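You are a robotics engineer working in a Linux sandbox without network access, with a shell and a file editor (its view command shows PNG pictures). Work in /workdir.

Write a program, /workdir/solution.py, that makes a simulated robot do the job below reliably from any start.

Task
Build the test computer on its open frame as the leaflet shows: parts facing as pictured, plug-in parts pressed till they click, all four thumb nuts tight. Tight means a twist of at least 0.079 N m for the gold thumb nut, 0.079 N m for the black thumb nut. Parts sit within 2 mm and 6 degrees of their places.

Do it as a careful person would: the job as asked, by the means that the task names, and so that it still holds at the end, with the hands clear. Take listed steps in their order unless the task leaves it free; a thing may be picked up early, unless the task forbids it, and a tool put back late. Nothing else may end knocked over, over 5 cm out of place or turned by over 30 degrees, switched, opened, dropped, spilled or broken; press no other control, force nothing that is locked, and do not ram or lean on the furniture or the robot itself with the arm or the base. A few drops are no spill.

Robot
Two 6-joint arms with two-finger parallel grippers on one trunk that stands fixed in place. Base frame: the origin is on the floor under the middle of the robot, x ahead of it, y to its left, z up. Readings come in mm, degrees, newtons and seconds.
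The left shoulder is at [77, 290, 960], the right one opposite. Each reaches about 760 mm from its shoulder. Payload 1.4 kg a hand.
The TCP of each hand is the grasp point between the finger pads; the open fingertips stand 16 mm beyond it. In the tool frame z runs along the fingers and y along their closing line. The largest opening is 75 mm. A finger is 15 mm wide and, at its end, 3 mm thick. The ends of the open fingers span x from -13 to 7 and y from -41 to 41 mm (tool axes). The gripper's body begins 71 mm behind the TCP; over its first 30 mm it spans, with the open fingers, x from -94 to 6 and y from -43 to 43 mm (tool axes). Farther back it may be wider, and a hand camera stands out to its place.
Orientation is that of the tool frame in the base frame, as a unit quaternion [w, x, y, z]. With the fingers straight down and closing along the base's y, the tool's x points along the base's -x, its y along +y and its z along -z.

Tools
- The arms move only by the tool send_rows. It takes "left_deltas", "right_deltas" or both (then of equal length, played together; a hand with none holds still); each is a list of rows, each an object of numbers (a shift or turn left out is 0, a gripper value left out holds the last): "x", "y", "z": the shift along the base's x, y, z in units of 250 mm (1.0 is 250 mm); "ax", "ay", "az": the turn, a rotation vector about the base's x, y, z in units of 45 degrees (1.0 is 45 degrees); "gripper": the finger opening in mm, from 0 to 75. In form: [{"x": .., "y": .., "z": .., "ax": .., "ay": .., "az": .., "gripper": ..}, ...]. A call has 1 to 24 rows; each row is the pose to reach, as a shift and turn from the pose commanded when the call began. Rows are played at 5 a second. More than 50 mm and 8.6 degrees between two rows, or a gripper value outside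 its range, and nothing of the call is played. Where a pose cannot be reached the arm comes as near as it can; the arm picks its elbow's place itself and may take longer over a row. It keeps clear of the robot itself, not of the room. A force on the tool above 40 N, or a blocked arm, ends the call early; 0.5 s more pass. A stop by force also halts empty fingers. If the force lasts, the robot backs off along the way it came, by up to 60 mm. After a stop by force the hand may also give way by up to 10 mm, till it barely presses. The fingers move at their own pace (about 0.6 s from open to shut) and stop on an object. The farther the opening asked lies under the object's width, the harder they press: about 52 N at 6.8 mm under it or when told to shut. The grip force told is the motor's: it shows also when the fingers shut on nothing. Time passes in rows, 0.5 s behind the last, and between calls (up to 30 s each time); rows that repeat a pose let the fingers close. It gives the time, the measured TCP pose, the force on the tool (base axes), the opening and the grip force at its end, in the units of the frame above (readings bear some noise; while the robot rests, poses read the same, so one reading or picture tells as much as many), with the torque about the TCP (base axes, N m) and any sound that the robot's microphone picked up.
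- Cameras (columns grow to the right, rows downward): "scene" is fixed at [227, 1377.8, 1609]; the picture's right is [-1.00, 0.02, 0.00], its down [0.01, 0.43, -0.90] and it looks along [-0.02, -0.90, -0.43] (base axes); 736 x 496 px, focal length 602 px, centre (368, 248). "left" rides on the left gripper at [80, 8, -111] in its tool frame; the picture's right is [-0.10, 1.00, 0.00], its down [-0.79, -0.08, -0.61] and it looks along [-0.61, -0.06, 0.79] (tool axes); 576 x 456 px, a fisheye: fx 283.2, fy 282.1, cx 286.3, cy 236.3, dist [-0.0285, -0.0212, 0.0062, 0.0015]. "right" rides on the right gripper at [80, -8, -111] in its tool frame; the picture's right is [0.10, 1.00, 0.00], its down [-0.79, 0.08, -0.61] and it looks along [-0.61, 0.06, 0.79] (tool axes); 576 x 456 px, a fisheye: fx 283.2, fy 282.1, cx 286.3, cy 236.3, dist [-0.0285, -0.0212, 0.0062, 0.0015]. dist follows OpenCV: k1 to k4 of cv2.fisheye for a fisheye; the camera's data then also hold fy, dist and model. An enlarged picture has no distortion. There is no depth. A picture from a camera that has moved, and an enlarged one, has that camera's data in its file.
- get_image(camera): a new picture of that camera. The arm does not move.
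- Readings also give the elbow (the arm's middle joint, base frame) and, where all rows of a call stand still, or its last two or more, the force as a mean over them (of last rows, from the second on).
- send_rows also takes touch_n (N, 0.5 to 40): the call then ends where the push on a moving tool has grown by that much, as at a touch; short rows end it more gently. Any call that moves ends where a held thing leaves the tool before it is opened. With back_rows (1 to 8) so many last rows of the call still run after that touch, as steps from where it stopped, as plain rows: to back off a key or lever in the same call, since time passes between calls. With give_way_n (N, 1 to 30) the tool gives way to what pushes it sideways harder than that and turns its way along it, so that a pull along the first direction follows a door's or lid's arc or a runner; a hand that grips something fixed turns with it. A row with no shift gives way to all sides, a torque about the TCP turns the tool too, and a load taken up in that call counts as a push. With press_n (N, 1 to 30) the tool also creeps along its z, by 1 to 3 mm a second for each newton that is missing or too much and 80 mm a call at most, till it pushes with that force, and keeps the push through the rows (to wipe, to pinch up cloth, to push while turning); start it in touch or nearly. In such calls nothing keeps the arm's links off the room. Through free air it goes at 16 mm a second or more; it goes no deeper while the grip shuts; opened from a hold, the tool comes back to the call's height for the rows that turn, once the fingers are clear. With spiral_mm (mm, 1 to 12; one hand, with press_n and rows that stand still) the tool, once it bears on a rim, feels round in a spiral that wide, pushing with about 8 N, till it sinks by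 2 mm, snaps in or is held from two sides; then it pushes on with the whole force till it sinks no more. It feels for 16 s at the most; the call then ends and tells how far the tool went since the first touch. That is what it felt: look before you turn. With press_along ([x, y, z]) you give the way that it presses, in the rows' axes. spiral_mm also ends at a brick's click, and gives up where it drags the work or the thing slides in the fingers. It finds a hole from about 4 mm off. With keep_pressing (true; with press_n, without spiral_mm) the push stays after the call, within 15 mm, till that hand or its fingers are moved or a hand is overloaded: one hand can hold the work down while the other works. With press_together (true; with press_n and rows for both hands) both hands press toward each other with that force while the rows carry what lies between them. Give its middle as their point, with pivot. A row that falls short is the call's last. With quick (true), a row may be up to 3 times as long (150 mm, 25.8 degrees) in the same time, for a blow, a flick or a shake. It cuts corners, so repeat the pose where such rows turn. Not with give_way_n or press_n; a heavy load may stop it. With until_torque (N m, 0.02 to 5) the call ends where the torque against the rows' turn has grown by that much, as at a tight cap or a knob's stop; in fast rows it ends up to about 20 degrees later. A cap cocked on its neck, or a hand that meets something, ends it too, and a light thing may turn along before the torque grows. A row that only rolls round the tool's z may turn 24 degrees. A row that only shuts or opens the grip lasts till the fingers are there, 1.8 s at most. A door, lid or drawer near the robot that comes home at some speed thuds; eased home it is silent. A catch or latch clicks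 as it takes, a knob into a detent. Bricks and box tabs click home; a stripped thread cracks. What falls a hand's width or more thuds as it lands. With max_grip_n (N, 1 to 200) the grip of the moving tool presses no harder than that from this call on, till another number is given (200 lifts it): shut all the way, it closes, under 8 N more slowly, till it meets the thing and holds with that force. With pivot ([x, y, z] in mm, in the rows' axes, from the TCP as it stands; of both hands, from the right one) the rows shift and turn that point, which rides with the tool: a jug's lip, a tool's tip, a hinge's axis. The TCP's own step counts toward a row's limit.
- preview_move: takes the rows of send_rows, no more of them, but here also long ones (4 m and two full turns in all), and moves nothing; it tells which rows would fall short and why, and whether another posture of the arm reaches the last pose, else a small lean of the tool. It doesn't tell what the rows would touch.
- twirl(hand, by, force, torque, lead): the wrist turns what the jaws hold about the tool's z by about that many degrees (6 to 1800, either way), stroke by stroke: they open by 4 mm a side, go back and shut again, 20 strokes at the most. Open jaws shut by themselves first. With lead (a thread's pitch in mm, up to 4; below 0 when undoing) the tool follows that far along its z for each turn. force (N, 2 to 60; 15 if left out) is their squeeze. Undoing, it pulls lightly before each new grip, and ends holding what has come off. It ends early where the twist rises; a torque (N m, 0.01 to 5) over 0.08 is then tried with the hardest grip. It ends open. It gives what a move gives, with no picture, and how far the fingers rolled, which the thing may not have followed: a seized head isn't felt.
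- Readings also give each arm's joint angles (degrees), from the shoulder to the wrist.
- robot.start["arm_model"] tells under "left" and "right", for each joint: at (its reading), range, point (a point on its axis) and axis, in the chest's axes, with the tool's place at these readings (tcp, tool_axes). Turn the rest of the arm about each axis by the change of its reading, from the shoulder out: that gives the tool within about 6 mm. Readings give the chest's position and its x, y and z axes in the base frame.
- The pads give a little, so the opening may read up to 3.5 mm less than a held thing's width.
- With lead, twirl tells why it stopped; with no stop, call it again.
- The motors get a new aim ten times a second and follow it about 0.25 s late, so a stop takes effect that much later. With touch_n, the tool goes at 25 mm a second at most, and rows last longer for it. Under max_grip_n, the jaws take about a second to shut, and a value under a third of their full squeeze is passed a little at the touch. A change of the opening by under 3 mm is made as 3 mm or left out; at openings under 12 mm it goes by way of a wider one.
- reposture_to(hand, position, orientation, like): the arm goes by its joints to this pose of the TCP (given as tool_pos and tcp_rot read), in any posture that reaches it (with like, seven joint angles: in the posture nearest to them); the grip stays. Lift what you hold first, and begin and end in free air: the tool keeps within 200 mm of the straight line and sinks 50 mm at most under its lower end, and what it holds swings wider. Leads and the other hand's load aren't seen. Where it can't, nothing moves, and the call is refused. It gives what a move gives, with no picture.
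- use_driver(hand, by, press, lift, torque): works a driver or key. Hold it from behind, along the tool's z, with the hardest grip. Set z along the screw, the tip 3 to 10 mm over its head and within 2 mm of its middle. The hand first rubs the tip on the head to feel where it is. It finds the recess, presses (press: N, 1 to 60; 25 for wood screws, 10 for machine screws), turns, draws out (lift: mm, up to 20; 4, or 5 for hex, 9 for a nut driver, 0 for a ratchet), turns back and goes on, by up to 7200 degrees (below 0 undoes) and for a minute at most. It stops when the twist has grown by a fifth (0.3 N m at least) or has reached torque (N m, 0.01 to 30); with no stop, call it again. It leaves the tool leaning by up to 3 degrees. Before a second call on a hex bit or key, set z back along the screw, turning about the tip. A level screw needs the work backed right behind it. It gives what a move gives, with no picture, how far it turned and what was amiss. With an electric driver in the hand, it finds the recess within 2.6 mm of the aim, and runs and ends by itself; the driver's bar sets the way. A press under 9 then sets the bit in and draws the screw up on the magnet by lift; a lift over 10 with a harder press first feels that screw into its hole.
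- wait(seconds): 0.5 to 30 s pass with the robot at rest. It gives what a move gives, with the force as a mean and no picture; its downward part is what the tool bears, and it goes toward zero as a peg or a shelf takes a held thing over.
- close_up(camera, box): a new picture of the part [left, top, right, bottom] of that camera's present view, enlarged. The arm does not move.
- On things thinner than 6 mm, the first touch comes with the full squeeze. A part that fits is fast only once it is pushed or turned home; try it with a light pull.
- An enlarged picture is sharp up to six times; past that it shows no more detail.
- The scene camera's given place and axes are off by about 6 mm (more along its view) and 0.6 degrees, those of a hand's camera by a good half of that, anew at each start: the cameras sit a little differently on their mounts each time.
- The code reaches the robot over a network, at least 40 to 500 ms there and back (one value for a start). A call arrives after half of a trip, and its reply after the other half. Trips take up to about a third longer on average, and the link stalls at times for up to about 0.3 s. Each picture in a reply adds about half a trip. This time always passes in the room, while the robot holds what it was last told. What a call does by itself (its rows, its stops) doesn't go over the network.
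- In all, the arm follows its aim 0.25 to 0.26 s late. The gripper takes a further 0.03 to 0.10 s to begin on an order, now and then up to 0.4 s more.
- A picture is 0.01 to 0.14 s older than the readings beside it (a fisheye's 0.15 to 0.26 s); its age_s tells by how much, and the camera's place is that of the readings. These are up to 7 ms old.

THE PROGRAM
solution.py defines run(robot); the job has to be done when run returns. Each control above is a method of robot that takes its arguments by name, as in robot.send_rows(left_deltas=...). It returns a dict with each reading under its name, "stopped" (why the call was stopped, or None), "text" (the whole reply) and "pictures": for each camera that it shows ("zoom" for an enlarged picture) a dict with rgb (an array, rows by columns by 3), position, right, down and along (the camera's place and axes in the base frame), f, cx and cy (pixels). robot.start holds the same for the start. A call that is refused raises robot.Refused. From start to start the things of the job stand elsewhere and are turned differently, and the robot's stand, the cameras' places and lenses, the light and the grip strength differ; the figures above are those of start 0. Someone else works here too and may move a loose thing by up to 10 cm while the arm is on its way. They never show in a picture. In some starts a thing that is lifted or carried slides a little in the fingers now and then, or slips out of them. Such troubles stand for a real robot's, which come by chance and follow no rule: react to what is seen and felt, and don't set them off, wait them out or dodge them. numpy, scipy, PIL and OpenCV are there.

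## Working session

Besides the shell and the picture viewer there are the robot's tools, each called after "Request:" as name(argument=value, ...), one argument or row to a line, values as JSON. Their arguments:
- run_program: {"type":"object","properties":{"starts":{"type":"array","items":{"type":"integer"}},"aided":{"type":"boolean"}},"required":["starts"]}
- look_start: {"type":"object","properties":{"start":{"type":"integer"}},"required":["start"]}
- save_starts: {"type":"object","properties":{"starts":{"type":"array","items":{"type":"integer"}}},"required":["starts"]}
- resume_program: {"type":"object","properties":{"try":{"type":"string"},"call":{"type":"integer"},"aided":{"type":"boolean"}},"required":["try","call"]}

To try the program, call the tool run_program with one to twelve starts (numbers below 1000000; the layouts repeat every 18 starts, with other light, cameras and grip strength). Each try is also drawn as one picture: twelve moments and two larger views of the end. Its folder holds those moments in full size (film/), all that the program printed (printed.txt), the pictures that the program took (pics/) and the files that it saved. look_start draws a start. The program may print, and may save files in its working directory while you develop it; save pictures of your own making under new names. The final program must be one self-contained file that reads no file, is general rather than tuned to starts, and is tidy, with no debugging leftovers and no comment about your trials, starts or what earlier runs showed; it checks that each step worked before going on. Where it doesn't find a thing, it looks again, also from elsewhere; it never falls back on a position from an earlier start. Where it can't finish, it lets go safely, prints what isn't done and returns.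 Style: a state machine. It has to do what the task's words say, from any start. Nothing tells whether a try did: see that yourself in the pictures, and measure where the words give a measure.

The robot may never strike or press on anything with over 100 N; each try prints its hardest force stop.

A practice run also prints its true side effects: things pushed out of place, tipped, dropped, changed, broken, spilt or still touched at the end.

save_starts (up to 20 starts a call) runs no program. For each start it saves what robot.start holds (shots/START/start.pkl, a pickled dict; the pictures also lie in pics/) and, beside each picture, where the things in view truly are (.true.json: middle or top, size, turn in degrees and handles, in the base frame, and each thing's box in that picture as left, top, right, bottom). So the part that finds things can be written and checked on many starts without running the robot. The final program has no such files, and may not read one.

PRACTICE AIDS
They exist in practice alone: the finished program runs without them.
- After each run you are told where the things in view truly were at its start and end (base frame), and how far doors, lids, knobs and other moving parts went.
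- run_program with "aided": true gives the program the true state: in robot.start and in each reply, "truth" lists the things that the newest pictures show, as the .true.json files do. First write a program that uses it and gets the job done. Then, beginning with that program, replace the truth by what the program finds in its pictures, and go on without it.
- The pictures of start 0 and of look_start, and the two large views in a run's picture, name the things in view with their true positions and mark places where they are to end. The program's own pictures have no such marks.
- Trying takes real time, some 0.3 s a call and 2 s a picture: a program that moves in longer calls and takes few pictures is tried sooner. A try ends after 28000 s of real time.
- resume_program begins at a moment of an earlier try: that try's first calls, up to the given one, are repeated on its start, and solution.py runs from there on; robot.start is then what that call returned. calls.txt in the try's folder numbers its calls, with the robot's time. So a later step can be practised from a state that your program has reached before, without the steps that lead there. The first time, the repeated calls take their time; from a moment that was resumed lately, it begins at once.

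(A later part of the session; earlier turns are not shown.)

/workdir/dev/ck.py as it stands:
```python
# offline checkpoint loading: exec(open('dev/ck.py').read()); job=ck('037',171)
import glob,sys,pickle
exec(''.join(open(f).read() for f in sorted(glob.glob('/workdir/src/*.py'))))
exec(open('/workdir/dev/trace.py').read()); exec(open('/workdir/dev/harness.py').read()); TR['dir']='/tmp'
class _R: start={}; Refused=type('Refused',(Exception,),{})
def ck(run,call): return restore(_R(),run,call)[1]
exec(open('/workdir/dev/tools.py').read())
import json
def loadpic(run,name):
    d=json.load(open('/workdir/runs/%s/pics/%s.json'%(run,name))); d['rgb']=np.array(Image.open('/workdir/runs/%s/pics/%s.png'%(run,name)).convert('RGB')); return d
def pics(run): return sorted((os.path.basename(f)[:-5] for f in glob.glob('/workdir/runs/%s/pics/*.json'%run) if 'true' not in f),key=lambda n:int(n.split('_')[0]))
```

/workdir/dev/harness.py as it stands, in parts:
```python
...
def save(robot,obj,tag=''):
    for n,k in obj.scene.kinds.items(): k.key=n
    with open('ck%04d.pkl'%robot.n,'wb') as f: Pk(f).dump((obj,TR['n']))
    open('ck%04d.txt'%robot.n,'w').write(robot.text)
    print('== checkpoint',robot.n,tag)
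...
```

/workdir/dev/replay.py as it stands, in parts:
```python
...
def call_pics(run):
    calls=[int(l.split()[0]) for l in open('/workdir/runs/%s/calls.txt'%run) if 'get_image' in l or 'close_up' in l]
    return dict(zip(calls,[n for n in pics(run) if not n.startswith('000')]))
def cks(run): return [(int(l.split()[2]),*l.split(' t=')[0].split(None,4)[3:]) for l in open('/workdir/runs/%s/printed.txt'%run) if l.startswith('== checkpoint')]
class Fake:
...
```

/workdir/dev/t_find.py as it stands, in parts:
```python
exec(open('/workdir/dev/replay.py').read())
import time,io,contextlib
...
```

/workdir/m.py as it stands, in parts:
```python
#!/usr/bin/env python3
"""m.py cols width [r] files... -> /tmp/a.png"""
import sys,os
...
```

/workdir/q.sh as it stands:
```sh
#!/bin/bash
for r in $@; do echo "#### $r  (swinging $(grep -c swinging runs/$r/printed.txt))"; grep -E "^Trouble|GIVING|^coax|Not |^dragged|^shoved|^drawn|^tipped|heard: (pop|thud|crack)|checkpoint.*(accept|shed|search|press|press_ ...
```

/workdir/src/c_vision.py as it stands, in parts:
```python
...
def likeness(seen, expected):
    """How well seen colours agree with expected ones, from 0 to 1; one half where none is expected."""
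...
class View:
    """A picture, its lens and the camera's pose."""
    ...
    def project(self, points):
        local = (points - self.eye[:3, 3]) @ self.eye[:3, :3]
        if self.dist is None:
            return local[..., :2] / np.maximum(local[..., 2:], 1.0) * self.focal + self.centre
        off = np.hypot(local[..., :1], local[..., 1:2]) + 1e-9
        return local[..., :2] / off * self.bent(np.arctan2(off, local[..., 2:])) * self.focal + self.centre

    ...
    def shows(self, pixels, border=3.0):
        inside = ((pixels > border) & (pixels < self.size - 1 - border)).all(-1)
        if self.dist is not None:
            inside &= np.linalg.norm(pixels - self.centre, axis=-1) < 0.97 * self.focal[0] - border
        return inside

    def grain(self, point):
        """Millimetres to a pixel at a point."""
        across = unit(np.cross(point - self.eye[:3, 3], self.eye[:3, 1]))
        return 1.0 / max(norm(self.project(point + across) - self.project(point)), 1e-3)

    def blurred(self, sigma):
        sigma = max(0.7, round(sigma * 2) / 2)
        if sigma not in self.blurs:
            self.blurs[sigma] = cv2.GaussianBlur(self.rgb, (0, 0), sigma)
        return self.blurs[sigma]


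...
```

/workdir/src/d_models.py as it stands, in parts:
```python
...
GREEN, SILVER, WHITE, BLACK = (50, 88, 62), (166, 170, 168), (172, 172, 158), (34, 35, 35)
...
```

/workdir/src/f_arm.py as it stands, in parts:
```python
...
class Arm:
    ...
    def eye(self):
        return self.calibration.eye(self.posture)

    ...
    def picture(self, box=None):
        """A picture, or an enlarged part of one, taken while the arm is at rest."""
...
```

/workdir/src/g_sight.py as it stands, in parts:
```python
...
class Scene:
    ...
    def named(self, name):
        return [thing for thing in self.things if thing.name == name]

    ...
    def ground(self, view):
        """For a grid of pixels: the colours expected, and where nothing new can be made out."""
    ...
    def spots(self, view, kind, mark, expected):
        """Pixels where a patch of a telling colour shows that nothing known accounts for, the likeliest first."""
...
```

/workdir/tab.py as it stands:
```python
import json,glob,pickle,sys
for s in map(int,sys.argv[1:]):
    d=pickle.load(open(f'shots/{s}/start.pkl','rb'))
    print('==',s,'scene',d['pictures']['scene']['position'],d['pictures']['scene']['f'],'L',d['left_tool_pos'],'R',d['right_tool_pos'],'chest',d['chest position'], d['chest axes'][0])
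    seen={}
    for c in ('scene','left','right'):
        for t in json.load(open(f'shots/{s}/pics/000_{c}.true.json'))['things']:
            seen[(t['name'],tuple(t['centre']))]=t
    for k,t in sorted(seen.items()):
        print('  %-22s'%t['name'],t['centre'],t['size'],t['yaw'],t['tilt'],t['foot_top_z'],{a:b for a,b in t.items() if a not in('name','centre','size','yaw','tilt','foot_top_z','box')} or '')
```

```bash
cd /workdir; python3 tab.py 2; ./q.sh 065_start56 | cut -c1-200 | uniq | head -30; cat > /tmp/t3.py <<'E'
exec(open('/workdir/dev/replay.py').read())
run='065_start56'; P=call_pics(run); C=cks(run)
nut=np.array([765,193,747.])
out=[]
for k,(c,*st) in enumerate(C[:-1]):
    if st[0] not in('search','survey'): continue
    names=[n for cc,n in P.items() if c<cc<=C[k+1][0] and 'zoom' not in n]
    for n in names:
        v=View(loadpic(run,n)); v.eye=v.read
        px=v.project(nut[None])[0]
        if v.shows(px[None])[0]:
            out.append((v.grain(nut),c,n,px,v.eye[:3,3]))
out.sort(key=lambda o:o[0])
tiles=[]
for g,c,n,px,e in out[:15]:
    print(round(g,2),c,n,px.round(),e.round())
    im=loadpic(run,n)['rgb']; im=cv2.copyMakeBorder(im,60,60,60,60,0); x,y=(px+60).astype(int)
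    t=cv2.resize(im[y-50:y+50,x-50:x+50][::-1,::-1],(300,300),interpolation=cv2.INTER_CUBIC).copy(); cv2.putText(t,'%d %s'%(c,n),(2,12),0,.45,(255,255,0)); tiles.append(t)
while len(tiles)<15: tiles.append(tiles[0]*0)
Image.fromarray(np.vstack([np.hstack(tiles[i:i+5]) for i in (0,5,10)])).save('/tmp/a.png')
E
python3 /tmp/t3.py
```

```text
== 2 scene [ -718.2 -2933.3  1427.6] 641.7 L [298.8, 401.0, 956.9] R [347.8, -289.5, 960.1] chest [-0.0, -0.1, 960.1] [1.0, -0.0002, 0.0]
  bare mainboard         [615.0, 245.0, 776.0] [170.0, 170.0, 32.0] -90.0 0 [760.0, 792.0] 
  black thumb nut        [409.0, 111.0, 747.0] [14.0, 14.0, 15.0] 18.0 0 [740.0, 755.0] 
  black thumb nut        [765.0, 193.0, 747.0] [14.0, 14.0, 15.0] -139.0 0 [740.0, 755.0] 
  chipset heat sink      [461.0, -30.0, 749.0] [20.0, 20.0, 18.0] 79.0 0 [740.0, 758.0] 
  contact frame          [465.0, 215.0, 759.0] [102.0, 54.0, 7.0] -90.0 0 [756.0, 763.0] 
  cooler fan             [552.0, -230.0, 784.0] [80.0, 25.0, 80.0] -90.0 0 [744.0, 824.0] 
  desktop processor      [465.0, 305.0, 758.0] [40.0, 40.0, 5.0] -90.0 0 [756.0, 761.0] 
  gold thumb nut         [433.0, -66.0, 747.0] [14.0, 14.0, 15.0] -87.0 0 [740.0, 755.0] 
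  gold thumb nut         [474.0, 399.0, 747.0] [14.0, 14.0, 15.0] 77.0 0 [740.0, 755.0] 
  open test frame        [622.0, 2.0, 756.0] [238.0, 198.0, 33.0] -107.0 0 [740.0, 773.0] 
  plug-in power module   [470.0, -377.0, 763.0] [9.0, 50.0, 38.0] -90.0 0 [744.0, 782.0] 
  purple memory module   [449.0, -260.0, 760.0] [133.0, 7.0, 33.0] -90.0 3 [744.0, 777.0] 
  purple memory module   [490.0, -260.0, 760.0] [133.0, 7.0, 33.0] -90.0 3 [744.0, 777.0] 
  slim graphics card     [615.0, -380.0, 783.0] [19.0, 144.0, 78.0] -90.0 0 [744.0, 822.0] 
  start button module    [434.0, 31.0, 748.0] [16.0, 16.0, 21.0] -67.0 90 [740.0, 756.0] 
  tower cooler           [480.0, -462.0, 767.0] [87.0, 68.0, 106.0] -88.0 118 [712.0, 822.0] 
#### 065_start56  (swinging 19)
(14 searches) 
  drawn [-45.96 -45.96   0.  ] [-46.49 -50.1    2.27] (68.27407506527187, 1.9671815132612427) [ 6.2  6.1 -5.6] 8.2
  drawn [-62.79  16.82   0.  ] [-69.67  11.03   0.19] (70.32803298352181, 1.7317810302287473) [ 8.  -4.2 -4.9] 8.3
  drawn [-50.   0.   0.] [-57.83  -5.63   0.73] (57.733627213397256, 2.5206982367701) [ 9.4 -3.1 -5.9] 8.3
  drawn [ 0. 25.  0.] [ 6.38 33.41  0.18] (33.5933457981235, 3.089622478808257) [ 3.3 -8.6 -6.2] 8.2
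304 accept mainboard t=663; 356 accept gold nut t=831; 409 accept gold nut t=999; 441 accept processor t=1084; 462 accept contact frame t=1135; 495 accept heat sink t=1211; 558 accept black nut t=1405
  Trouble in 'search': no black nut is to be seen
(1 searches) 
  Trouble in 'search': no black nut is to be seen
(1 searches) 
  Trouble in 'search': no black nut is to be seen
(1 searches) 
  Trouble in 'search': no black nut is to be seen
(1 searches) 
  Trouble in 'search': no black nut is to be seen
(1 searches) 
  Trouble in 'search': no black nut is to be seen
(1 searches) 
  Trouble in 'search': no black nut is to be seen
(1 searches) 
  Trouble in 'search': no black nut is to be seen
  !!!! GIVING UP black nut
798 accept power module t=1928; 832 accept memory t=2011; 868 accept memory t=2093; 957 accept cooler t=2358; 997 press fan t=2483; 1013 accept fan t=2523; 1081 accept button t=2699; 1111 accept drive
  Trouble in 'pick': the right arm was stopped: stopped in row 11 (right hand): the held thing left the tool
(1 searches) 1161 press card t=2915; 1181 accept card t=2968; 
  END calls 1182 t 2973.8 real 4376 cpu 349

1.32 100 128_left [289. 144.] [481. 249. 992.]
1.32 703 771_left [264. 150.] [481. 134. 991.]
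1.32 703 772_left [264. 150.] [481. 134. 991.]
1.32 606 673_left [278. 146.] [475. 190. 993.]
1.32 606 672_left [278. 146.] [475. 190. 993.]
1.4 741 810_left [ 92. 109.] [499. 274. 994.]
1.42 119 150_left [447. 113.] [467. 136. 992.]
1.48 644 711_left [106. 136.] [482. 328. 992.]
1.49 627 694_left [427. 135.] [451.  85. 993.]
1.49 627 695_left [427. 135.] [451.  85. 993.]
1.55 136 170_left [124. 156.] [476. 385. 992.]
1.58 725 794_left [399. 163.] [429.  38. 989.]
1.58 725 795_left [399. 163.] [429.  38. 989.]
1.7 729 798_right [418. 188.] [429. -39. 983.]
1.72 631 698_right [387. 195.] [452. -85. 986.]
```

View /tmp/a.png

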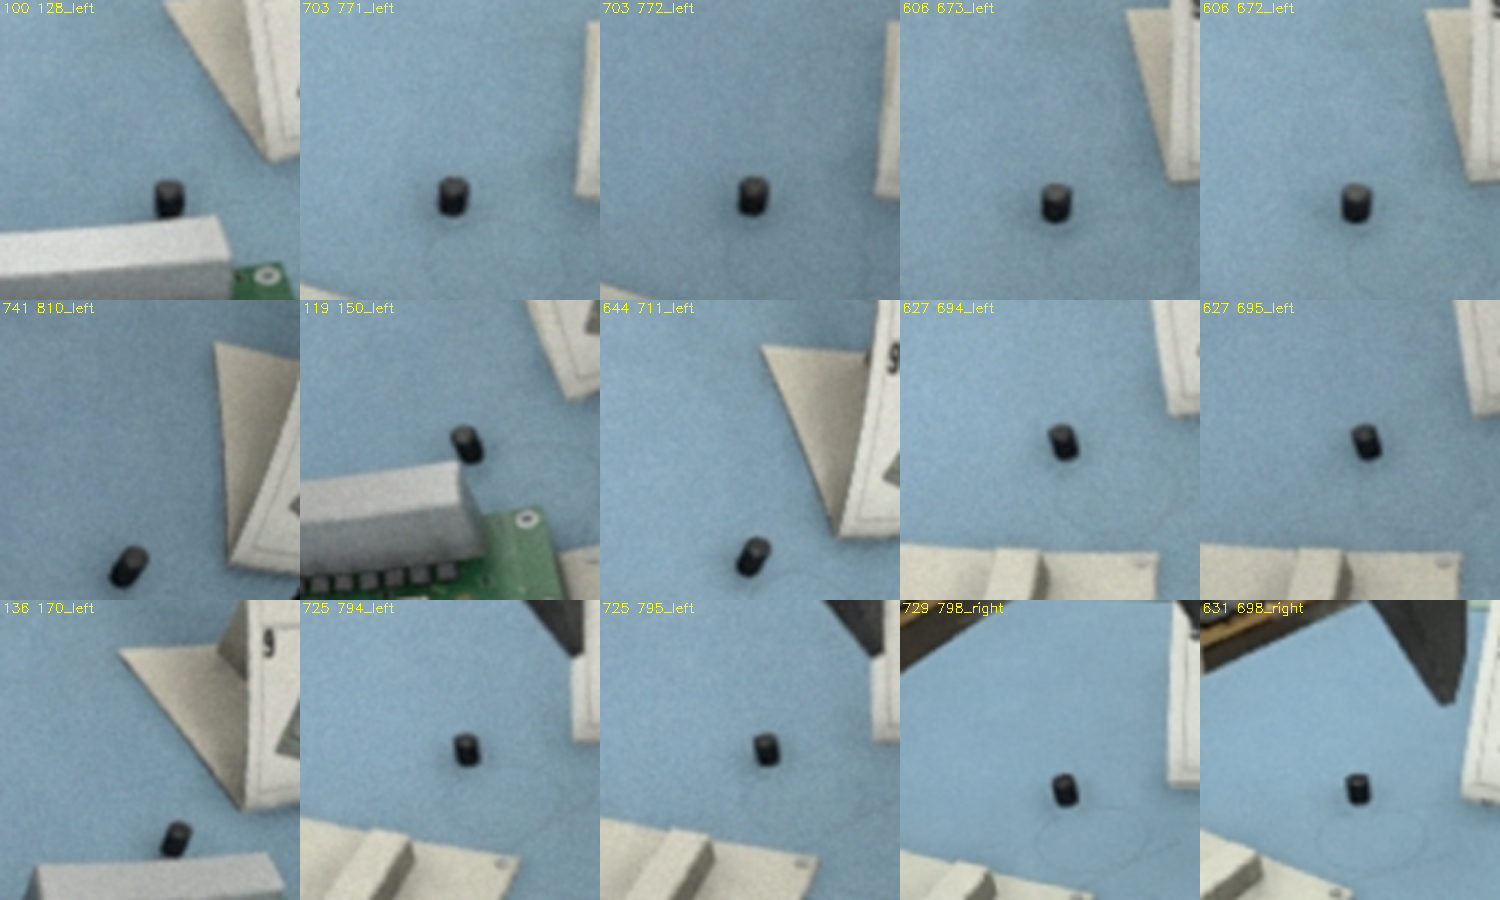

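```bash
cd /workdir; grep -n "black nut.*\[ *7[5-8][0-9]\.[0-9]* *\(1[7-9]\|20\)[0-9]" runs/065_start56/printed.txt | cut -c1-170 | head -40; grep -n "def likeness" -B12 -A16 src/c_vision.py; grep -n "class Pattern" -A48 src/c_vision.py; grep -n "def shaded" -A10 src/c_vision.py; grep -n "def nut_model" -A10 src/d_models.py; sed -n 1,150p src/g_sight.py
```

```text
155-    flat = np.vstack([flat, np.zeros((-count % 512, 2), np.float32)]).reshape(-1, 512, 2)
156-    values = cv2.remap(image, flat, None, cv2.INTER_LINEAR, borderMode=cv2.BORDER_REPLICATE)
157-    return values.reshape(-1, *image.shape[2:])[:count].reshape(*np.shape(pixels)[:-1], *image.shape[2:])
158-
159-
160-def tones(rgb):
161-    """Brightness and two colour axes that do not change with exposure."""
162-    logs = np.log(np.maximum(rgb, 0) + 12.0)
163-    red, green, blue = logs[..., 0], logs[..., 1], logs[..., 2]
164-    return np.stack([(red + green + blue) / 3, red - blue, green - (red + blue) / 2], -1)
165-
166-
167:def likeness(seen, expected):
168-    """How well seen colours agree with expected ones, from 0 to 1; one half where none is expected."""
169-    want = tones(np.nan_to_num(expected, nan=100.0))
170-    miss = tones(seen) - want
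171-    slack = 0.13 + 0.3 * np.hypot(want[..., 1], want[..., 2])
172-    dimming = np.where(miss[..., 0] < 0, 0.62, 0.48)
173-    value = np.exp(-0.5 * ((miss[..., 0] / dimming) ** 2 + (miss[..., 1] ** 2 + miss[..., 2] ** 2) / slack ** 2))
174-    return np.where(np.isnan(expected[..., 0]), 0.5, value)
175-
176-
177-class View:
178-    """A picture, its lens and the camera's pose."""
179-
180-    def __init__(self, picture, eye=None, gain=(1.0, 1.0, 1.0)):
181-        self.rgb = picture["rgb"].astype(np.float32) * np.float32(gain)
182-        self.size = np.array(self.rgb.shape[1::-1])
183-        self.focal = np.array([picture["f"], picture.get("fy", picture["f"])], float)
342:class Pattern:
343-    """Points on a shape and round it, with the colours that a view should show there."""
344-
345-    def __init__(self, view, shape, frame, others=(), across=18):
346-        origin = view.eye[:3, 3]
347-        pixels = view.project(apply(frame, np.vstack([shape.corners, shape.edges.mean(1)])))
348-        margin = 0.1 * np.ptp(pixels, axis=0).max() + 1
349-        low, high = np.maximum(pixels.min(0) - margin, 0), np.minimum(pixels.max(0) + margin, view.size)
350-        step = math.sqrt(np.prod(np.maximum(high - low, 1))) / across
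351-        grid = np.stack(np.meshgrid(*(np.arange(a, max(b, a + 1), step) for a, b in zip(low, high))), -1)
352-        rays = view.rays(grid.reshape(-1, 2))
353-        depth, colour, normal, which = cast([(shape, frame), *others], origin, rays, 3.0)
354-        own = which == 0
355-        near = cv2.dilate(own.reshape(grid.shape[:2]).astype(np.uint8), np.ones((5, 5))).ravel() > 0
356-        distance = norm(apply(frame, shape.middle) - origin)
357-        keep = near & ~np.isnan(colour[:, 0]) & view.shows(grid.reshape(-1, 2))
358-        keep &= own | (depth > distance - shape.radius)
359-        depth = np.where(own, depth, np.minimum(depth, distance + shape.radius))
360-        self.points = apply(inverse(frame), origin + rays[keep] * depth[keep, None])
361-        self.colours, self.own = shaded(colour, normal)[keep], own[keep]
362-        _, kind, counts = np.unique(np.c_[colour, own][keep], axis=0, return_inverse=True, return_counts=True)
363-        self.weight = 1 / np.sqrt(counts[kind.ravel()] + 6.0)
364-        self.view = view
365-
366-    def rate(self, frames):
367-        """Agreement of the colours for poses near the pattern's own, from 0 to 1."""
368-        if self.own.sum() < 4:
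369-            return np.zeros(len(frames))
370-        pixels = self.view.project(placed(frames, self.points))
371-        value = likeness(sample(self.view.blurred(0.7), pixels), self.colours)
372-        value = np.where(self.view.shows(pixels), value, 0.3)
373-        inner, outer = self.weight * self.own, self.weight * ~self.own
374-        return value @ inner / inner.sum() * np.sqrt((value @ outer + 0.3) / (outer.sum() + 0.4))
375-
376-
377-@functools.lru_cache(maxsize=None)
378-def aspects(shape):
379-    """How a shape looks from all round: the directions and, for each, points with their colours, normals and areas."""
380-    rises, swings = np.linspace(0.994, -0.994, 160), 2.39996 * np.arange(160)
381-    ways = np.c_[np.sqrt(1 - rises ** 2)[:, None] * np.c_[np.cos(swings), np.sin(swings)], rises]
382-    corners, grid, looks = shape.corners - shape.middle, (np.indices((20, 20)).reshape(2, -1).T + 0.5) / 20, []
383-    for way in ways:
384-        axes = np.linalg.svd(corners - np.outer(corners @ way, way), full_matrices=False)[2][:2]
385-        low, size, origin = (corners @ axes.T).min(0), np.ptp(corners @ axes.T, axis=0), shape.middle + 2000 * way
386-        rays = unit(shape.middle + (low + grid * size) @ axes - origin)
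387-        depth, face = shape.cast(origin, rays)
388-        hits = np.flatnonzero(np.isfinite(depth))
389-        some = hits[np.linspace(0, len(hits) - 1, 73).astype(int)]
390-        areas = len(hits) / len(grid) * size.prod() / len(some) / np.maximum(shape.normals[face[some]] @ way, 0.25)
237:def shaded(colour, normal):
238-    return colour * np.maximum(0.62 + 0.38 * normal[..., 2:], 0.45)
239-
240-
241-def points_along(ends, step):
242-    """Evenly spaced points on a set of edges, with the index of the edge for each."""
243-    lengths = np.linalg.norm(ends[:, 1] - ends[:, 0], axis=1)
244-    totals = np.cumsum(lengths)
245-    marks = np.arange(step / 2, lengths.sum(), step)
246-    edge = np.minimum(np.searchsorted(totals, marks), len(totals) - 1)
247-    share = 1 - (totals[edge] - marks) / lengths[edge]
107:def nut_model(colour):
108-    return Shape([rod(0, 0, 13.55, (0, 13.55), colour), rod(0, 0, (13.55, 10.1), (13.55, 14.85), colour),
109-                  rod(0, 0, 4.5, (-0.02, 1), PITCH, sides=10)])
110-
111-
112-def heat_sink_model():
113-    pins = [box(span(4.5 * i, 2.1), span(4.5 * j, 2.1), (4.8, 17.9), (42, 70, 115))
114-            for i in range(-2, 3) for j in range(-2, 3)]
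115-    shadow = box((-9.6, 9.6), (-9.6, 9.6), (4.6, 4.85), (26, 44, 76), sharp=False)
116-    return Shape([box((-10, 10), (-10, 10), (0, 4.8), (42, 70, 118)), shadow, *pins])
117-


# --------------------------------------------------------------------- scene

def in_holder(name, height=5.0, axes=None):
    return pose(np.add(RACK_AT, (*HOLDERS[name][:2], height)), axes)


STORED = [("mainboard", pose((0, 0, 21.6)), (1.5, 1.5, 0.3, 0.3, 0.3, 1.0)),
          ("processor", pose((-150, 60, 16)), (4, 4, 0.3, 0.5, 0.5, 7)),
          ("contact frame", pose((-150, -35, 16)), (8, 5, 1.5, 1, 8, 3)),
          ("memory", in_holder("near memory", 4, ry(3.4)), (0.5, 0.5, 0.5, 0.4, 3, 0.4)),
          ("memory", in_holder("far memory", 4, ry(-3.4)), (0.5, 0.5, 0.5, 0.4, 3, 0.4)),
          ("power module", in_holder("power", 4), (0.5, 0.5, 0.5, 2, 0.5, 0.7)),
          ("drive", in_holder("drive", 4), (0.5, 1.0, 0.5, 2, 0.5, 0.7)),
          ("card", in_holder("card", 4), (0.5, 1.0, 0.5, 3, 0.5, 0.5)),
          ("cooler", in_holder("cooler", 4), (1, 1, 0.5, 1, 1, 1)),
          ("fan", in_holder("fan", 44), (1, 1, 0.5, 1, 2, 1))]
LANDMARKS = (("mainboard",), ("memory", "power module", "drive", "card"))
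LOOSE = ["frame", "heat sink", "gold nut", "gold nut", "button", "black nut", "black nut"]
STILL, STANDING = np.zeros((6, 6)), variances((0.1, 0.1, 0.02, 0.02, 0.02, 0.05))
SETTLED, NUDGED = variances((0.8, 0.8, 0.1, 0.2, 0.2, 1.5)), variances((6.0, 6.0, 0.2, 0.1, 0.1, 4.0))
SLIDING, SLIPPED = variances((0.15, 0.05, 0.15, 0.08, 0.3, 0.08)), variances((5.0, 0.7, 5.0, 2.0, 14.0, 2.0))
UNSURE, TOPPLED = variances((1.5, 0.1, 1.5, 0.3, 1.5, 0.3)), variances((3.0, 3.0, 3.0, 6.0, 6.0, 5.0))
SQUARE_TURNS = Rotation.create_group("O").as_matrix()
LYING, TILTED = np.array([1.0, 1.0, 0.3, 0.5, 0.5, 1.0]), np.array([1.0, 1.0, 4.0, 8.0, 8.0, 1.0])


def across_sight(view, point):
    return np.linalg.svd((point - view.eye[:3, 3])[None])[2][1:]


def along_to(origin, ray, height):
    """Where a ray comes to a height."""
    return origin + ray * (height - origin[2]) / ray[2]


def settled(kind, frame, floor):
    """The resting pose into which a thing falls from a pose close to it."""
    best = None
    for rest, k in itertools.product(kind.rests, range(kind.repeats)):
        rest = rest @ pose(axes=rz(360 * k / kind.repeats))
        swing = frame[:3, :3] @ rest[:3, :3].T
        if best is None or swing[2, 2] > best[0]:
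            best = swing[2, 2], pose(axes=rz(heading(swing))) @ rest
    lowest = kind.shape.corners[apply(frame, kind.shape.corners)[:, 2].argmin()]
    return shifted(best[1], np.r_[(apply(frame, lowest) - apply(best[1], lowest))[:2], floor])


class Scene:
    """The bench and all that is on it, kept up to date from the hands' pictures."""

    def __init__(self, robot):
        self.belief, self.ear = Belief(), Ear()
        self.arms = [Arm(robot, side, self.belief, self.ear) for side in ("left", "right")]
        common = np.zeros((6, len(self.belief.covariance)))
        for arm in self.arms:
            common[:, arm.calibration.slot][:, Calibration.STAND] = lever(pose((500, 0, BENCH_TOP)), arm.chain.base).T
        self.belief.covariance += common.T @ variances((40, 40, 8, 0.7, 0.7, 2.5)) @ common
        self.kinds = catalogue()
        self.mat = mat_model()
        self.bench = Thing("bench", Kind(joined([(self.mat, pose()), *trays()]), MAT, 0.0), self.belief)
        stocks = [[(self.kinds[name].shape, stored) for name, stored, _ in STORED if name in names] for names in LANDMARKS]
        self.landmarks = [Thing("tray", Kind(joined([tray, *stock]), TRAY, 0.0), self.belief) for tray, stock in zip(trays(), stocks)]
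        self.fingers = Thing("fingers", Kind(hand_shape(75.0), FINGER, 0.0), self.belief)
        self.things = [Thing(name, self.kinds[name], self.belief) for name in [entry[0] for entry in STORED] + LOOSE]
        self.computer, self.fitted = self.named("frame")[0], {}

    def named(self, name):
        return [thing for thing in self.things if thing.name == name]

    def placed(self):
        return [thing for thing in self.things if thing.local is not None]

    def homes(self, thing):
        return [self.bench.pose @ stored for name, stored, _ in STORED if name == thing.name]

    def grounded(self, thing):
        """A thing's pose, raised out of the mat or tray if it has been measured a little too low."""
        floor = min(self.bare.heights(thing.middle), BENCH_TOP + 4.0)
        return raised(thing.pose, max(floor - apply(thing.pose, thing.shape.corners)[:, 2].min(), 0.0))

    def is_loose(self, thing):
        """Whether a thing is out of the places in the trays."""
        return not any(gap(home, thing.pose)[0] < 25 and lean(thing.pose) < 25 for home in self.homes(thing))

    def distrust(self, point):
        """Has the things near a mishap measured anew when they next come into view."""
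        for thing in self.placed():
            if thing.hand is None and thing is not self.computer and norm((thing.middle - point)[:2]) < thing.shape.radius + 70:
                self.belief.loosen(thing, SETTLED)
                thing.seen = False

    def bare(self):
        shoulders = Shape([box((100, 166), (-495, 495), (840, 895), None)])
        return Relief([(self.bench.shape, self.bench.pose), (shoulders, pose())])

    def relief(self, *without, extra=()):
        things = [(thing.shape, thing.pose) for thing in self.placed() if thing.hand is None and thing not in without]
        return Relief([*things, *extra], self.bare)

    def scenery(self, *without):
        """Shapes and poses of all that a camera may see."""
        hands = [(hand_shape(round(arm.opening, 1)), arm.tool) for arm in self.arms if self.fingers not in without]
        if any(thing in self.landmarks for thing in without):
            return [(self.mat, self.bench.pose), *hands]
        return [(thing.shape, thing.pose) for thing in [self.bench, *self.placed()]
                if thing.local is not None and thing not in without] + hands

    # ---- measuring

    def match(self, arm, view, thing, change=STILL):
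        """Fits a thing to a picture, as widely as the doubt about it and a change since the last look ask."""
        view.eye = arm.eye
        middle, radius = thing.middle, min(thing.shape.radius, 150.0)
        own = thing.rows(middle)[:, thing.slot]
        rows = thing.rows(middle) - arm.calibration.eye_rows(arm.posture, middle)
        sight = middle - view.eye[:3, 3]
        noise = variances([0.08] * 3 + [math.degrees(0.08 / radius)] * 3) + own @ change @ own.T
        noise[:3, :3] += np.outer(sight, sight) * (0.14 / radius + 1.0 / radius ** 2) ** 2
        match = Match([view], thing.shape, thing.pose, self.belief.doubt(rows) + noise, self.scenery(thing)).solve()
        match.rows, match.change, match.colours = rows, change, match.colouring()
        match.quality = math.sqrt(match.support * match.colours) * (match.count >= 8)
        match.good = match.quality >= np.interp(min(match.doubt, 0.6 * match.moved + 0.5), (1.0, 4.0), (0.3, 0.42)) and match.surprise < 7.0
        return match

    def adopt(self, thing, match):
        self.belief.loosen(thing, match.change)
        self.belief.learn(match.rows, match.prior, match.twist, match.covariance)

    def measure(self, arm, view, thing, change=STILL, upset=None, least=0.0):
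        """Measures a thing that may have moved a little or, if that fits clearly better, a good deal."""
        match = self.match(arm, view, thing, change)
        if upset is not None and (match.quality < 0.62 or match.surprise > 4.0):
            wide = self.match(arm, view, thing, upset)
            match = wide if wide.good and (wide.quality > match.quality + 0.06 or not match.good) else match
        good = match.good and match.quality >= least
        trace("measure", thing.name + "*" * (match.change is upset), match, good, view, self)
        if good and not (thing.hand is arm and thing.seen and match.moved < 0.1):
            self.adopt(thing, match)
            view.eye, thing.seen = arm.eye, True
        return good

    def exposure(self, view, thing, frame=None):
        """The share of a thing that is in a picture and not hidden."""
        points = apply(thing.pose if frame is None else frame, thing.shape.edges.mean(1)[::len(thing.shape.edges) // 60 + 1])
        reach = np.linalg.norm(points - view.eye[:3, 3], axis=1)
        depth = cast(self.scenery(thing), view.eye[:3, 3], unit(points - view.eye[:3, 3]))[0]
        return np.mean(view.shows(view.project(points)) & (depth > reach - 5))
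```

```bash
cd /workdir; cat > /tmp/t4.py <<'E'
exec(open('/workdir/dev/replay.py').read())
run='065_start56'; P=call_pics(run); C=cks(run)
for c,n in ((703,'772_left'),(606,'673_left'),(741,'810_left'),(729,'798_right'),(100,'128_left')):
    nxt=[k for k,*_ in C if k>c][0]
    job=ck(run,nxt); arm=job.arms['right' in n]; arm.robot=Fake(arm.side,[loadpic(run,n)])
    S=job.scene; view=S.picture(arm); nut=[t for t in S.named('black nut') if t.local is None][0]
    px=view.project(np.array([[765,193,747.]]))[0]; exp=S.ground(view)
    print(n,'px',px.round(),'last',nut.last is not None,'gain',arm.gain.round(2))
    x,y=np.rint(px/2).astype(int)
    seen=view.blurred(0.7)[::2,::2]
    like=np.maximum(likeness(seen,np.array(BLACK,float)),likeness(seen,0.75*np.array(BLACK)+0.25*exp))
    print(seen[y-4:y+5,x].round().tolist()); print(exp[y,x]); print(like[y-4:y+5,x-4:x+5].round(1))
    print('spots',[(p.round().tolist()) for p in S.spots(view,nut.kind,nut.kind.marks[0],exp)])
E
python3 /tmp/t4.py
```

```text
772_left px [248. 129.] last False gain [0.83 0.86 0.86]
[[103.0, 128.0, 141.0], [102.0, 126.0, 139.0], [99.0, 124.0, 135.0], [100.0, 125.0, 136.0], [98.0, 125.0, 136.0], [97.0, 123.0, 136.0], [99.0, 126.0, 137.0], [101.0, 126.0, 138.0], [100.0, 126.0, 139.0]]
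[110. 138. 152.]
[[0.3 0.3 0.3 0.3 0.3 0.3 0.3 0.3 0.3]
 [0.3 0.3 0.3 0.3 0.3 0.3 0.3 0.4 0.4]
 [0.3 0.4 0.3 0.4 0.4 0.4 0.4 0.4 0.4]
 [0.3 0.3 0.3 0.3 0.3 0.4 0.4 0.4 0.4]
 [0.3 0.3 0.3 0.3 0.3 0.3 0.3 0.4 0.5]
 [0.3 0.3 0.3 0.3 0.3 0.4 0.4 0.4 0.6]
 [0.3 0.3 0.3 0.3 0.3 0.3 0.3 0.4 0.7]
 [0.5 0.5 0.5 0.3 0.3 0.3 0.3 0.3 0.7]
 [0.5 0.5 0.5 0.5 0.5 0.5 0.5 0.3 0.6]]
spots [[263.0, 138.0], [244.0, 9.0], [471.0, 97.0], [340.0, 11.0], [463.0, 88.0], [270.0, 9.0]]
673_left px [259. 127.] last False gain [0.83 0.86 0.86]
[[104.0, 129.0, 138.0], [103.0, 126.0, 138.0], [102.0, 128.0, 139.0], [99.0, 125.0, 137.0], [100.0, 126.0, 137.0], [103.0, 129.0, 140.0], [103.0, 129.0, 141.0], [102.0, 128.0, 140.0], [104.0, 129.0, 142.0]]
[110. 138. 152.]
[[0.3 0.3 0.3 0.3 0.3 0.3 0.4 0.4 0.4]
 [0.4 0.4 0.4 0.4 0.4 0.4 0.4 0.4 0.4]
 [0.3 0.3 0.3 0.3 0.3 0.3 0.4 0.4 0.4]
 [0.3 0.3 0.3 0.3 0.3 0.3 0.4 0.4 0.4]
 [0.3 0.3 0.3 0.3 0.3 0.3 0.3 0.3 0.4]
 [0.3 0.3 0.3 0.3 0.3 0.3 0.3 0.3 0.4]
 [0.3 0.3 0.3 0.3 0.3 0.3 0.3 0.3 0.4]
 [0.5 0.5 0.5 0.5 0.5 0.3 0.3 0.3 0.3]
 [0.5 0.5 0.5 0.5 0.5 0.5 0.5 0.5 0.5]]
spots [[153.0, 12.0], [278.0, 131.0], [197.0, 7.0]]
810_left px [83. 66.] last False gain [0.83 0.86 0.86]
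[[111.0, 136.0, 151.0], [106.0, 132.0, 146.0], [105.0, 132.0, 146.0], [108.0, 135.0, 149.0], [108.0, 133.0, 147.0], [106.0, 133.0, 146.0], [105.0, 134.0, 147.0], [111.0, 140.0, 153.0], [108.0, 135.0, 149.0]]
[110. 138. 152.]
[[0.5 0.5 0.5 0.3 0.3 0.3 0.3 0.3 0.3]
 [0.5 0.5 0.3 0.3 0.3 0.3 0.3 0.3 0.3]
 [0.5 0.3 0.3 0.3 0.3 0.3 0.3 0.3 0.3]
 [0.3 0.3 0.3 0.3 0.3 0.3 0.3 0.3 0.3]
 [0.3 0.3 0.3 0.3 0.3 0.3 0.3 0.3 0.3]
 [0.3 0.3 0.3 0.3 0.3 0.3 0.3 0.3 0.4]
 [0.3 0.3 0.3 0.3 0.3 0.3 0.3 0.3 0.5]
 [0.3 0.3 0.3 0.3 0.2 0.2 0.3 0.3 0.7]
 [0.5 0.5 0.3 0.3 0.3 0.3 0.3 0.3 0.6]]
spots [[100.0, 74.0]]
798_right px [405. 171.] last False gain [0.88 0.88 0.88]
[[108.0, 136.0, 149.0], [106.0, 134.0, 146.0], [104.0, 130.0, 142.0], [103.0, 129.0, 141.0], [105.0, 130.0, 142.0], [105.0, 131.0, 143.0], [108.0, 134.0, 147.0], [112.0, 139.0, 152.0], [114.0, 141.0, 156.0]]
[110. 138. 152.]
[[0.3 0.3 0.3 0.3 0.3 0.3 0.3 0.3 0.3]
 [0.3 0.3 0.3 0.3 0.3 0.3 0.3 0.3 0.4]
 [0.3 0.3 0.3 0.3 0.3 0.3 0.4 0.7 0.6]
 [0.3 0.3 0.3 0.3 0.3 0.3 0.6 0.2 0.3]
 [0.3 0.3 0.3 0.3 0.3 0.3 0.7 0.2 0.4]
 [0.3 0.3 0.3 0.3 0.3 0.3 0.6 0.6 0.9]
 [0.5 0.5 0.5 0.5 0.3 0.3 0.4 0.9 0.9]
 [0.5 0.5 0.5 0.5 0.5 0.5 0.5 0.5 0.5]
 [0.5 0.5 0.5 0.5 0.5 0.5 0.5 0.5 0.5]]
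spots [[41.0, 172.0], [363.0, 49.0], [54.0, 147.0], [415.0, 177.0], [282.0, 48.0], [330.0, 42.0], [50.0, 119.0], [301.0, 35.0], [390.0, 32.0], [57.0, 117.0], [317.0, 39.0], [223.0, 14.0], [225.0, 39.0], [290.0, 28.0]]
128_left px [268. 129.] last False gain [0.83 0.86 0.86]
[[141.0, 153.0, 156.0], [107.0, 129.0, 137.0], [101.0, 126.0, 137.0], [102.0, 126.0, 138.0], [102.0, 126.0, 140.0], [102.0, 126.0, 139.0], [103.0, 128.0, 140.0], [102.0, 126.0, 138.0], [101.0, 127.0, 139.0]]
[110. 138. 152.]
[[0.3 0.3 0.4 0.3 0.2 0.3 0.3 0.3 0.4]
 [0.3 0.3 0.3 0.4 0.4 0.4 0.4 0.5 0.6]
 [0.3 0.3 0.3 0.4 0.3 0.4 0.4 0.4 0.5]
 [0.3 0.3 0.3 0.3 0.3 0.3 0.4 0.4 0.5]
 [0.3 0.3 0.3 0.3 0.3 0.3 0.4 0.4 0.5]
 [0.3 0.3 0.3 0.3 0.3 0.3 0.3 0.4 0.5]
 [0.3 0.3 0.3 0.3 0.3 0.3 0.3 0.3 0.4]
 [0.3 0.3 0.3 0.3 0.3 0.3 0.4 0.3 0.3]
 [0.5 0.5 0.5 0.5 0.5 0.5 0.5 0.5 0.5]]
spots [[253.0, 17.0], [164.0, 11.0], [89.0, 198.0], [284.0, 131.0], [321.0, 81.0], [368.0, 7.0], [279.0, 89.0], [242.0, 48.0], [375.0, 41.0], [293.0, 87.0], [95.0, 137.0], [193.0, 130.0], [227.0, 42.0], [204.0, 45.0], [254.0, 59.0], [274.0, 56.0], [202.0, 35.0], [236.0, 64.0], [390.0, 36.0], [369.0, 72.0], [281.0, 82.0], [203.0, 58.0]]
```

```bash
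cd /workdir; grep -n "black nut.*\[ *7[2-9][0-9]\.[0-9]* *\(1[5-9]\|2[0-4]\)[0-9]" runs/065_start56/printed.txt | cut -c1-170 | head -50;  grep -n "black nut" runs/065_start56/printed.txt | grep -v guess | cut -c1-170 | head -30
```

```text
25:guess black nut 0.12 [766.73 218.44 746.64]
29:guess black nut 0.12 [766.73 218.44 746.64]
62:guess black nut 0.22 [764.67 212.21 746.64]
127:guess black nut 0.08 [765.27 228.41 746.64]
184:guess black nut 0.22 [769.34 211.87 746.64]
190:guess black nut 0.07 [773.7  230.02 746.64]
214:guess black nut 0.16 [771.19 225.16 746.64]
218:guess black nut 0.09 [768.26 214.51 746.64]
233:guess black nut 0.1 [769.39 214.7  746.64]
622:guess black nut 0.21 [764.18 212.52 746.64]
652:guess black nut 0.04 [776.8  229.46 746.64]
658:guess black nut 0.23 [766.   216.63 746.64]
689:guess black nut 0.15 [773.85 215.22 746.64]
693:guess black nut 0.14 [772.6  218.03 746.64]
698:guess black nut 0.18 [765.02 214.7  746.64]
708:guess black nut 0.24 [764.19 214.92 746.64]
718:guess black nut 0.1 [765.6  215.08 746.64]
747:guess black nut 0.15 [764.47 215.73 746.64]
762:guess black nut 0.15 [764.94 212.44 746.64]
792:guess black nut 0.27 [772.06 215.89 746.64]
793:guess black nut 0.25 [771.84 215.75 746.64]
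828:guess black nut 0.14 [771.89 217.5  746.64]
834:guess black nut 0.14 [772.81 217.03 746.64]
847:guess black nut 0.26 [764.39 217.23 746.64]
848:guess black nut 0.31 [766.72 215.97 746.64]
864:guess black nut 0.14 [763.4  215.82 746.64]
49:014 iden black nut     ok  q0.63 s0.78 c0.51 n172 su0.7 tw[ 0.5 -0.6  0.3 -0.1 -0.2 -2.8] @[407.4 128.5 740.4]
50:hole black nut 14.85 0.9961817 0.95
113:034 iden black nut     BAD q0.37 s0.27 c0.50 n177 su2.3 tw[-0.9  0.  -0.3  0.  -0.  22.2] @[ 516.9 -481.3  746.4]
125:036 iden black nut     BAD q0.32 s0.22 c0.46 n312 su3.0 tw[ -2.9   3.8  -2.2  -0.    0.  -21.9] @[ 375.1 -164.   744.4]
136:039 iden black nut     BAD q0.45 s0.68 c0.30 n39 su1.2 tw[ -0.    0.4   0.2   0.1  -0.  -11.2] @[ 729.2 -358.4  746.8]
141:040 iden black nut     BAD q0.09 s0.02 c0.45 n105 su0.4 tw[ 0.5  0.2  0.2 -0.  -0.   0. ] @[674.5 -84.3 751. ]
158:043 iden black nut     BAD q0.09 s0.02 c0.54 n161 su0.0 tw[-0.   0.  -0.  -0.   0.  -0.1] @[636.2 -72.9 750.9]
163:046 meas black nut     ok  q0.62 s0.76 c0.51 n220 su0.6 tw[ 0.6 -0.8 -0.5  0.   0.1  0.6] @[408.2 128.  739.5]
181:047 iden black nut     BAD q0.17 s0.07 c0.40 n327 su0.4 tw[-0.6  0.4  0.4 -0.  -0.  -1.1] @[559.4 139.3 740.5]
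196:048 iden black nut     BAD q0.08 s0.32 c0.02 n11 su0.9 tw[ 0.5 -1.1  0.2  0.   0.   3.3] @[381.2 -16.5 740.2]
239:049 iden black nut     BAD q0.21 s0.13 c0.33 n306 su0.8 tw[-0.4 -1.2  0.   0.  -0.   4.8] @[ 666.  -107.6  746.7]
243:choose black nut pick left 1.96 26.9 [ 0.  0. -1.] [407.86 128.48 740.03]
244:== checkpoint 143 pick black nut t=266 real=433
245:050 meas black nut     ok  q0.62 s0.68 c0.57 n306 su1.5 tw[ 4.6 -2.  -0.4 -0.3 -0.3 -0. ] @[412.5 126.5 739.7]
246:hole black nut 14.85 0.96276605 0.91
247:051 iden black nut     BAD q0.37 s0.26 c0.52 n155 su0.4 tw[ 0.4  0.3 -0.  -0.  -0.  -2.3] @[413.5 123.7 746.6]
248:052 meas black nut     ok  q0.54 s0.68 c0.42 n309 su0.7 tw[-0.1  0.2 -0.9  0.1  0.1 -0.1] @[408.2 128.6 739.1]
252:== checkpoint 154 arrange black nut t=300 real=466
253:choose black nut deliver left 0.36 26.9 [-0. -0. -1.] [430.   400.   740.02]
254:== checkpoint 154 deliver black nut t=300 real=467
255:== checkpoint 154 put_down black nut t=300 real=467
256:053 meas black nut     ok  q0.50 s0.59 c0.42 n375 su0.9 tw[ 0.1  1.1 -0.7  0.9  0.2  0. ] @[429.4 402.6 761. ]
257:== checkpoint 162 arrange black nut t=324 real=502
536:choose black nut pick left 7.31 26.9 [ 0.25  0.07 -0.97] [428.03 400.07 740.02]
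537:== checkpoint 495 pick black nut t=1211 real=1922
538:137 meas black nut     ok  q0.52 s0.65 c0.42 n341 su1.1 tw[ 2.2  1.2  0.7 -0.   0.  -0.3] @[430.2 401.3 740.7]
539:hole black nut 14.85 1.0060816 0.77
540:138 iden black nut     BAD q0.45 s0.51 c0.40 n259 su1.3 tw[ 1.6 -0.1 -2.3 -0.   0.2  9.9] @[437.5 402.4 744.4]
541:139 meas black nut     ok  q0.48 s0.55 c0.42 n428 su1.1 tw[ 0.1  0.7  0.   0.1 -0.   0. ] @[428.6 401.3 740.3]
545:choose black nut deliver left 5.15 26.9 [ 0.25  0.07 -0.96] [503.62  78.33 775.03]
```

```bash
cd /workdir; cat > /tmp/t4.py <<'E'
exec(open('/workdir/dev/replay.py').read())
run='065_start56'; P=call_pics(run); C=cks(run)
for c,n,px in ((703,'772_left',(263,138)),(741,'810_left',(100,74)),(729,'798_right',(415,177))):
    nxt=[k for k,*_ in C if k>c][0]
    job=ck(run,nxt); arm=job.arms['right' in n]; arm.robot=Fake(arm.side,[loadpic(run,n)])
    S=job.scene; view=S.picture(arm); x,y=px
    print(n); print(view.rgb[y-8:y+9,x].round().astype(int).tolist()); print(view.rgb[y,x-7:x+8].round().astype(int).tolist())
E
python3 /tmp/t4.py; sed -n 843,850p runs/065_start56/printed.txt; sed -n 788,795p runs/065_start56/printed.txt; grep -n "def colouring" -A22 src/c_vision.py; grep -n "class Evidence" -A62 src/c_vision.py; ls dev; ls shots | head -50
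```

```text
772_left
[[11, 15, 17], [14, 18, 20], [12, 15, 17], [15, 18, 19], [28, 30, 30], [42, 45, 45], [48, 51, 49], [53, 54, 54], [56, 59, 60], [52, 61, 63], [63, 76, 81], [93, 115, 122], [105, 131, 142], [107, 134, 149], [105, 134, 146], [101, 130, 142], [101, 130, 143]]
[[81, 101, 109], [62, 75, 82], [56, 63, 64], [57, 64, 62], [57, 61, 60], [62, 64, 64], [60, 64, 64], [56, 59, 60], [50, 57, 57], [48, 59, 62], [69, 84, 91], [95, 115, 126], [101, 126, 137], [101, 127, 139], [100, 123, 136]]
810_left
[[18, 22, 24], [17, 20, 23], [19, 24, 26], [21, 25, 27], [24, 25, 29], [27, 33, 34], [32, 39, 41], [36, 43, 45], [47, 58, 60], [70, 85, 90], [97, 117, 126], [102, 127, 138], [101, 127, 142], [107, 133, 149], [109, 136, 149], [108, 136, 149], [109, 138, 152]]
[[59, 74, 75], [52, 61, 60], [57, 61, 62], [58, 59, 62], [57, 60, 59], [50, 56, 55], [46, 51, 53], [47, 58, 60], [71, 89, 94], [90, 113, 121], [97, 122, 133], [96, 124, 134], [99, 125, 136], [101, 127, 139], [100, 126, 141]]
798_right
[[49, 63, 71], [31, 42, 48], [23, 32, 38], [13, 22, 27], [13, 21, 25], [26, 32, 35], [40, 44, 46], [39, 44, 47], [48, 59, 64], [87, 104, 114], [110, 133, 147], [115, 142, 157], [112, 142, 157], [114, 144, 159], [114, 144, 159], [115, 143, 159], [114, 142, 159]]
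[[110, 133, 144], [94, 112, 122], [58, 70, 75], [37, 44, 47], [39, 43, 44], [39, 43, 44], [42, 49, 52], [48, 59, 64], [72, 87, 96], [102, 124, 136], [114, 139, 153], [114, 141, 155], [113, 141, 156], [115, 142, 159], [113, 140, 157]]
guess black nut 0.0 [ 432.21 -464.23  747.44]
guess black nut 0.16 [ 376.07 -298.91  747.44]
guess black nut 0.0 [ 771.96 -388.03  747.44]
== checkpoint 741 search black nut t=1798 real=2692
guess black nut 0.26 [764.39 217.23 746.64]
guess black nut 0.31 [766.72 215.97 746.64]
== checkpoint 745 search black nut t=1808 real=2700
swinging [ 0.01  0.33 -0.62  0.33 -0.02  0.02]
guess black nut 0.18 [548.    71.49 768.46]
guess black nut 0.19 [557.63 -77.32 757.12]
== checkpoint 703 search black nut t=1703 real=2607
swinging [-0.04 -0.2   0.51 -0.38 -0.1  -0.07]
guess black nut 0.27 [772.06 215.89 746.64]
guess black nut 0.25 [771.84 215.75 746.64]
guess black nut 0.33 [588.95 140.08 746.64]
guess black nut 0.28 [588.01 137.06 746.64]
466:    def colouring(self):
467-        """How well the colours agree at the fitted pose."""
468-        patterns = [Pattern(view, self.shape, self.frame, self.others) for view in self.views]
469-        seen = [pattern.own.sum() * 1.0 for pattern in patterns]
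470-        return sum(p.rate(self.frame[None])[0] * n for p, n in zip(patterns, seen)) / (sum(seen) + 1)
471-
472-    def solve(self):
473-        """Searches as widely as the covariance asks for, then draws the shape onto the edges."""
474-        outlines = self.outlines(120)
475-        if not outlines:
476-            return self
477-        self.slopes = np.vstack([outline.slopes(self.middle) * outline.grain for outline in outlines])
478-        if self.doubt < 0.8:
479-            return self.refine(3.0 * self.doubt)
480-        trials = []
481-        for twist in self.search(outlines, self.slopes, self.doubt):
482-            trial = copy.copy(self)
483-            trial.twist = twist
484-            trials.append(trial.refine(max(1.8, 0.15 * self.doubt)))
485-        return max(trials, key=lambda trial: trial.support - 0.004 * trial.surprise ** 2)
486-
487-    def search(self, outlines, slopes, doubt):
488-        """Promising twists, by drawing ever closer samples round the best ones."""
396:class Evidence:
397-    """Tells how much better the part of a picture round a point is explained with a shape in it than without."""
398-
399-    def __init__(self, view, shape, others, point):
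400-        self.view, self.shape, self.point = view, shape, point
401-        self.step = max(shape.radius / view.grain(point) / 25, 1.0)
402-        self.low = view.project(point) - 55 * self.step
403-        grid = self.low + self.step * np.moveaxis(np.indices((111, 111)), 0, -1)
404-        depth, colour, normal, _ = cast(others, view.eye[:3, 3], view.rays(grid.reshape(-1, 2)))
405-        expected, self.seen = shaded(colour, normal).reshape(111, 111, 3), sample(view.blurred(0.5 * self.step), grid)
406-        slack = min(round(1.5 / self.step / view.grain(point)), 3) or 1
407-        shifts = itertools.product((-slack, 0, slack), repeat=2)
408-        self.usual = np.max([likeness(self.seen, np.roll(expected, shift, (0, 1))) for shift in shifts], axis=0)
409-        self.depth = np.where(view.shows(grid), depth.reshape(111, 111), 0.0)
410-
411-    def rate(self, frames):
412-        """For some poses: the gain summed over what shows, and how much shows. Areas are shares of the shape's usual one."""
413-        ways, points, colours, normals, areas = aspects(self.shape)
414-        origin, axes = self.view.eye[:3, 3], frames[:, :3, :3]
415-        sight = origin - placed(frames, self.shape.middle[None])[:, 0]
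416-        own = unit(np.einsum("kij,ki->kj", axes, sight))
417-        k = (own @ ways.T).argmax(1)
418-        points = placed(frames, points[k])
419-        cells = tuple(np.moveaxis(np.clip(np.rint((self.view.project(points) - self.low) / self.step), 0, 110).astype(int), -1, 0))
420-        reach = np.linalg.norm(points - origin, axis=-1)
421-        areas = areas[k] * np.maximum(np.einsum("kij,kj->ki", normals[k], own), 0) * (reach < self.depth[cells] + 4.0)
422-        areas *= (norm(self.point - origin) / reach) ** 2
423-        value = likeness(self.seen[cells], shaded(colours[k], normals[k] @ axes.swapaxes(1, 2)))
424-        return (np.log((value + 0.15) / (self.usual[cells] + 0.15)) * areas).sum(1), areas.sum(1)
425-
426-
427-def peaks(scores, offsets):
428-    """Keeps only the local maxima of each profile, at their exact offsets."""
429-    left, centre, right = scores[:, :-2], scores[:, 1:-1], scores[:, 2:]
430-    top = (centre > left) & (centre >= right)
431-    exact = 0.5 * (left - right) / np.minimum(left - 2 * centre + right, -1e-9)
432-    return centre * top, offsets[1:-1] + np.clip(exact, -0.5, 0.5) * (offsets[1] - offsets[0])
433-
434-
435-class Match:
436-    """The pose of a shape in some views, found from a guess and its covariance (twists about the shape's middle)."""
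437-
438-    def __init__(self, views, shape, guess, covariance, others=(), most=400):
439-        self.views, self.shape, self.guess, self.others, self.most = views, shape, guess, others, most
440-        self.middle = apply(guess, shape.middle)
441-        self.prior = self.covariance = covariance
442-        self.twist, self.support, self.count, self.slopes = np.zeros(6), 0.0, 0, np.zeros((1, 6))
443-
444-    @property
445-    def frame(self):
446-        return twisted(self.guess, self.middle, self.twist)
447-
448-    @property
449-    def surprise(self):
450-        return math.sqrt(self.twist @ np.linalg.solve(self.prior, self.twist))
451-
452-    @property
453-    def doubt(self):
454-        """How far from the guess its edges may be, in millimetres."""
455-        return math.sqrt(np.mean((self.slopes @ self.prior * self.slopes).sum(1)))
456-
457-    @property
458-    def moved(self):
base0.py
base1.py
board.pkl
cal1.py
cal2.py
cal_013_start0.pkl
cal_013_start15.pkl
ck.py
cmp.py
ed.py
fake.py
falls.py
fan_data.py
fitmodel.py
go.py
harness.py
kin.py
layouts.py
m_board.py
m_cpu.py
m_finger.py
m_frame.py
m_small.py
m_trayb.py
off.py
raw.py
rend.py
replay.py
rests.py
sim.py
sim_fan.py
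t_bench.py
t_fan.py
t_find.py
t_hole.py
t_twin.py
tools.py
trace.py
trayb.pkl
x1.py
x2.py
x3.py
x4.py
x_drag.py
x_j3.py
x_push.py
x_push2.py
x_push3.py
x_stretch.py
y1.py
y2.py
y3.py
y4.py
y5.py
y6.py
z1.py
z2.py
0
1
10
11
12
13
14
15
16
17
2
3
4
5
6
7
8
9
```

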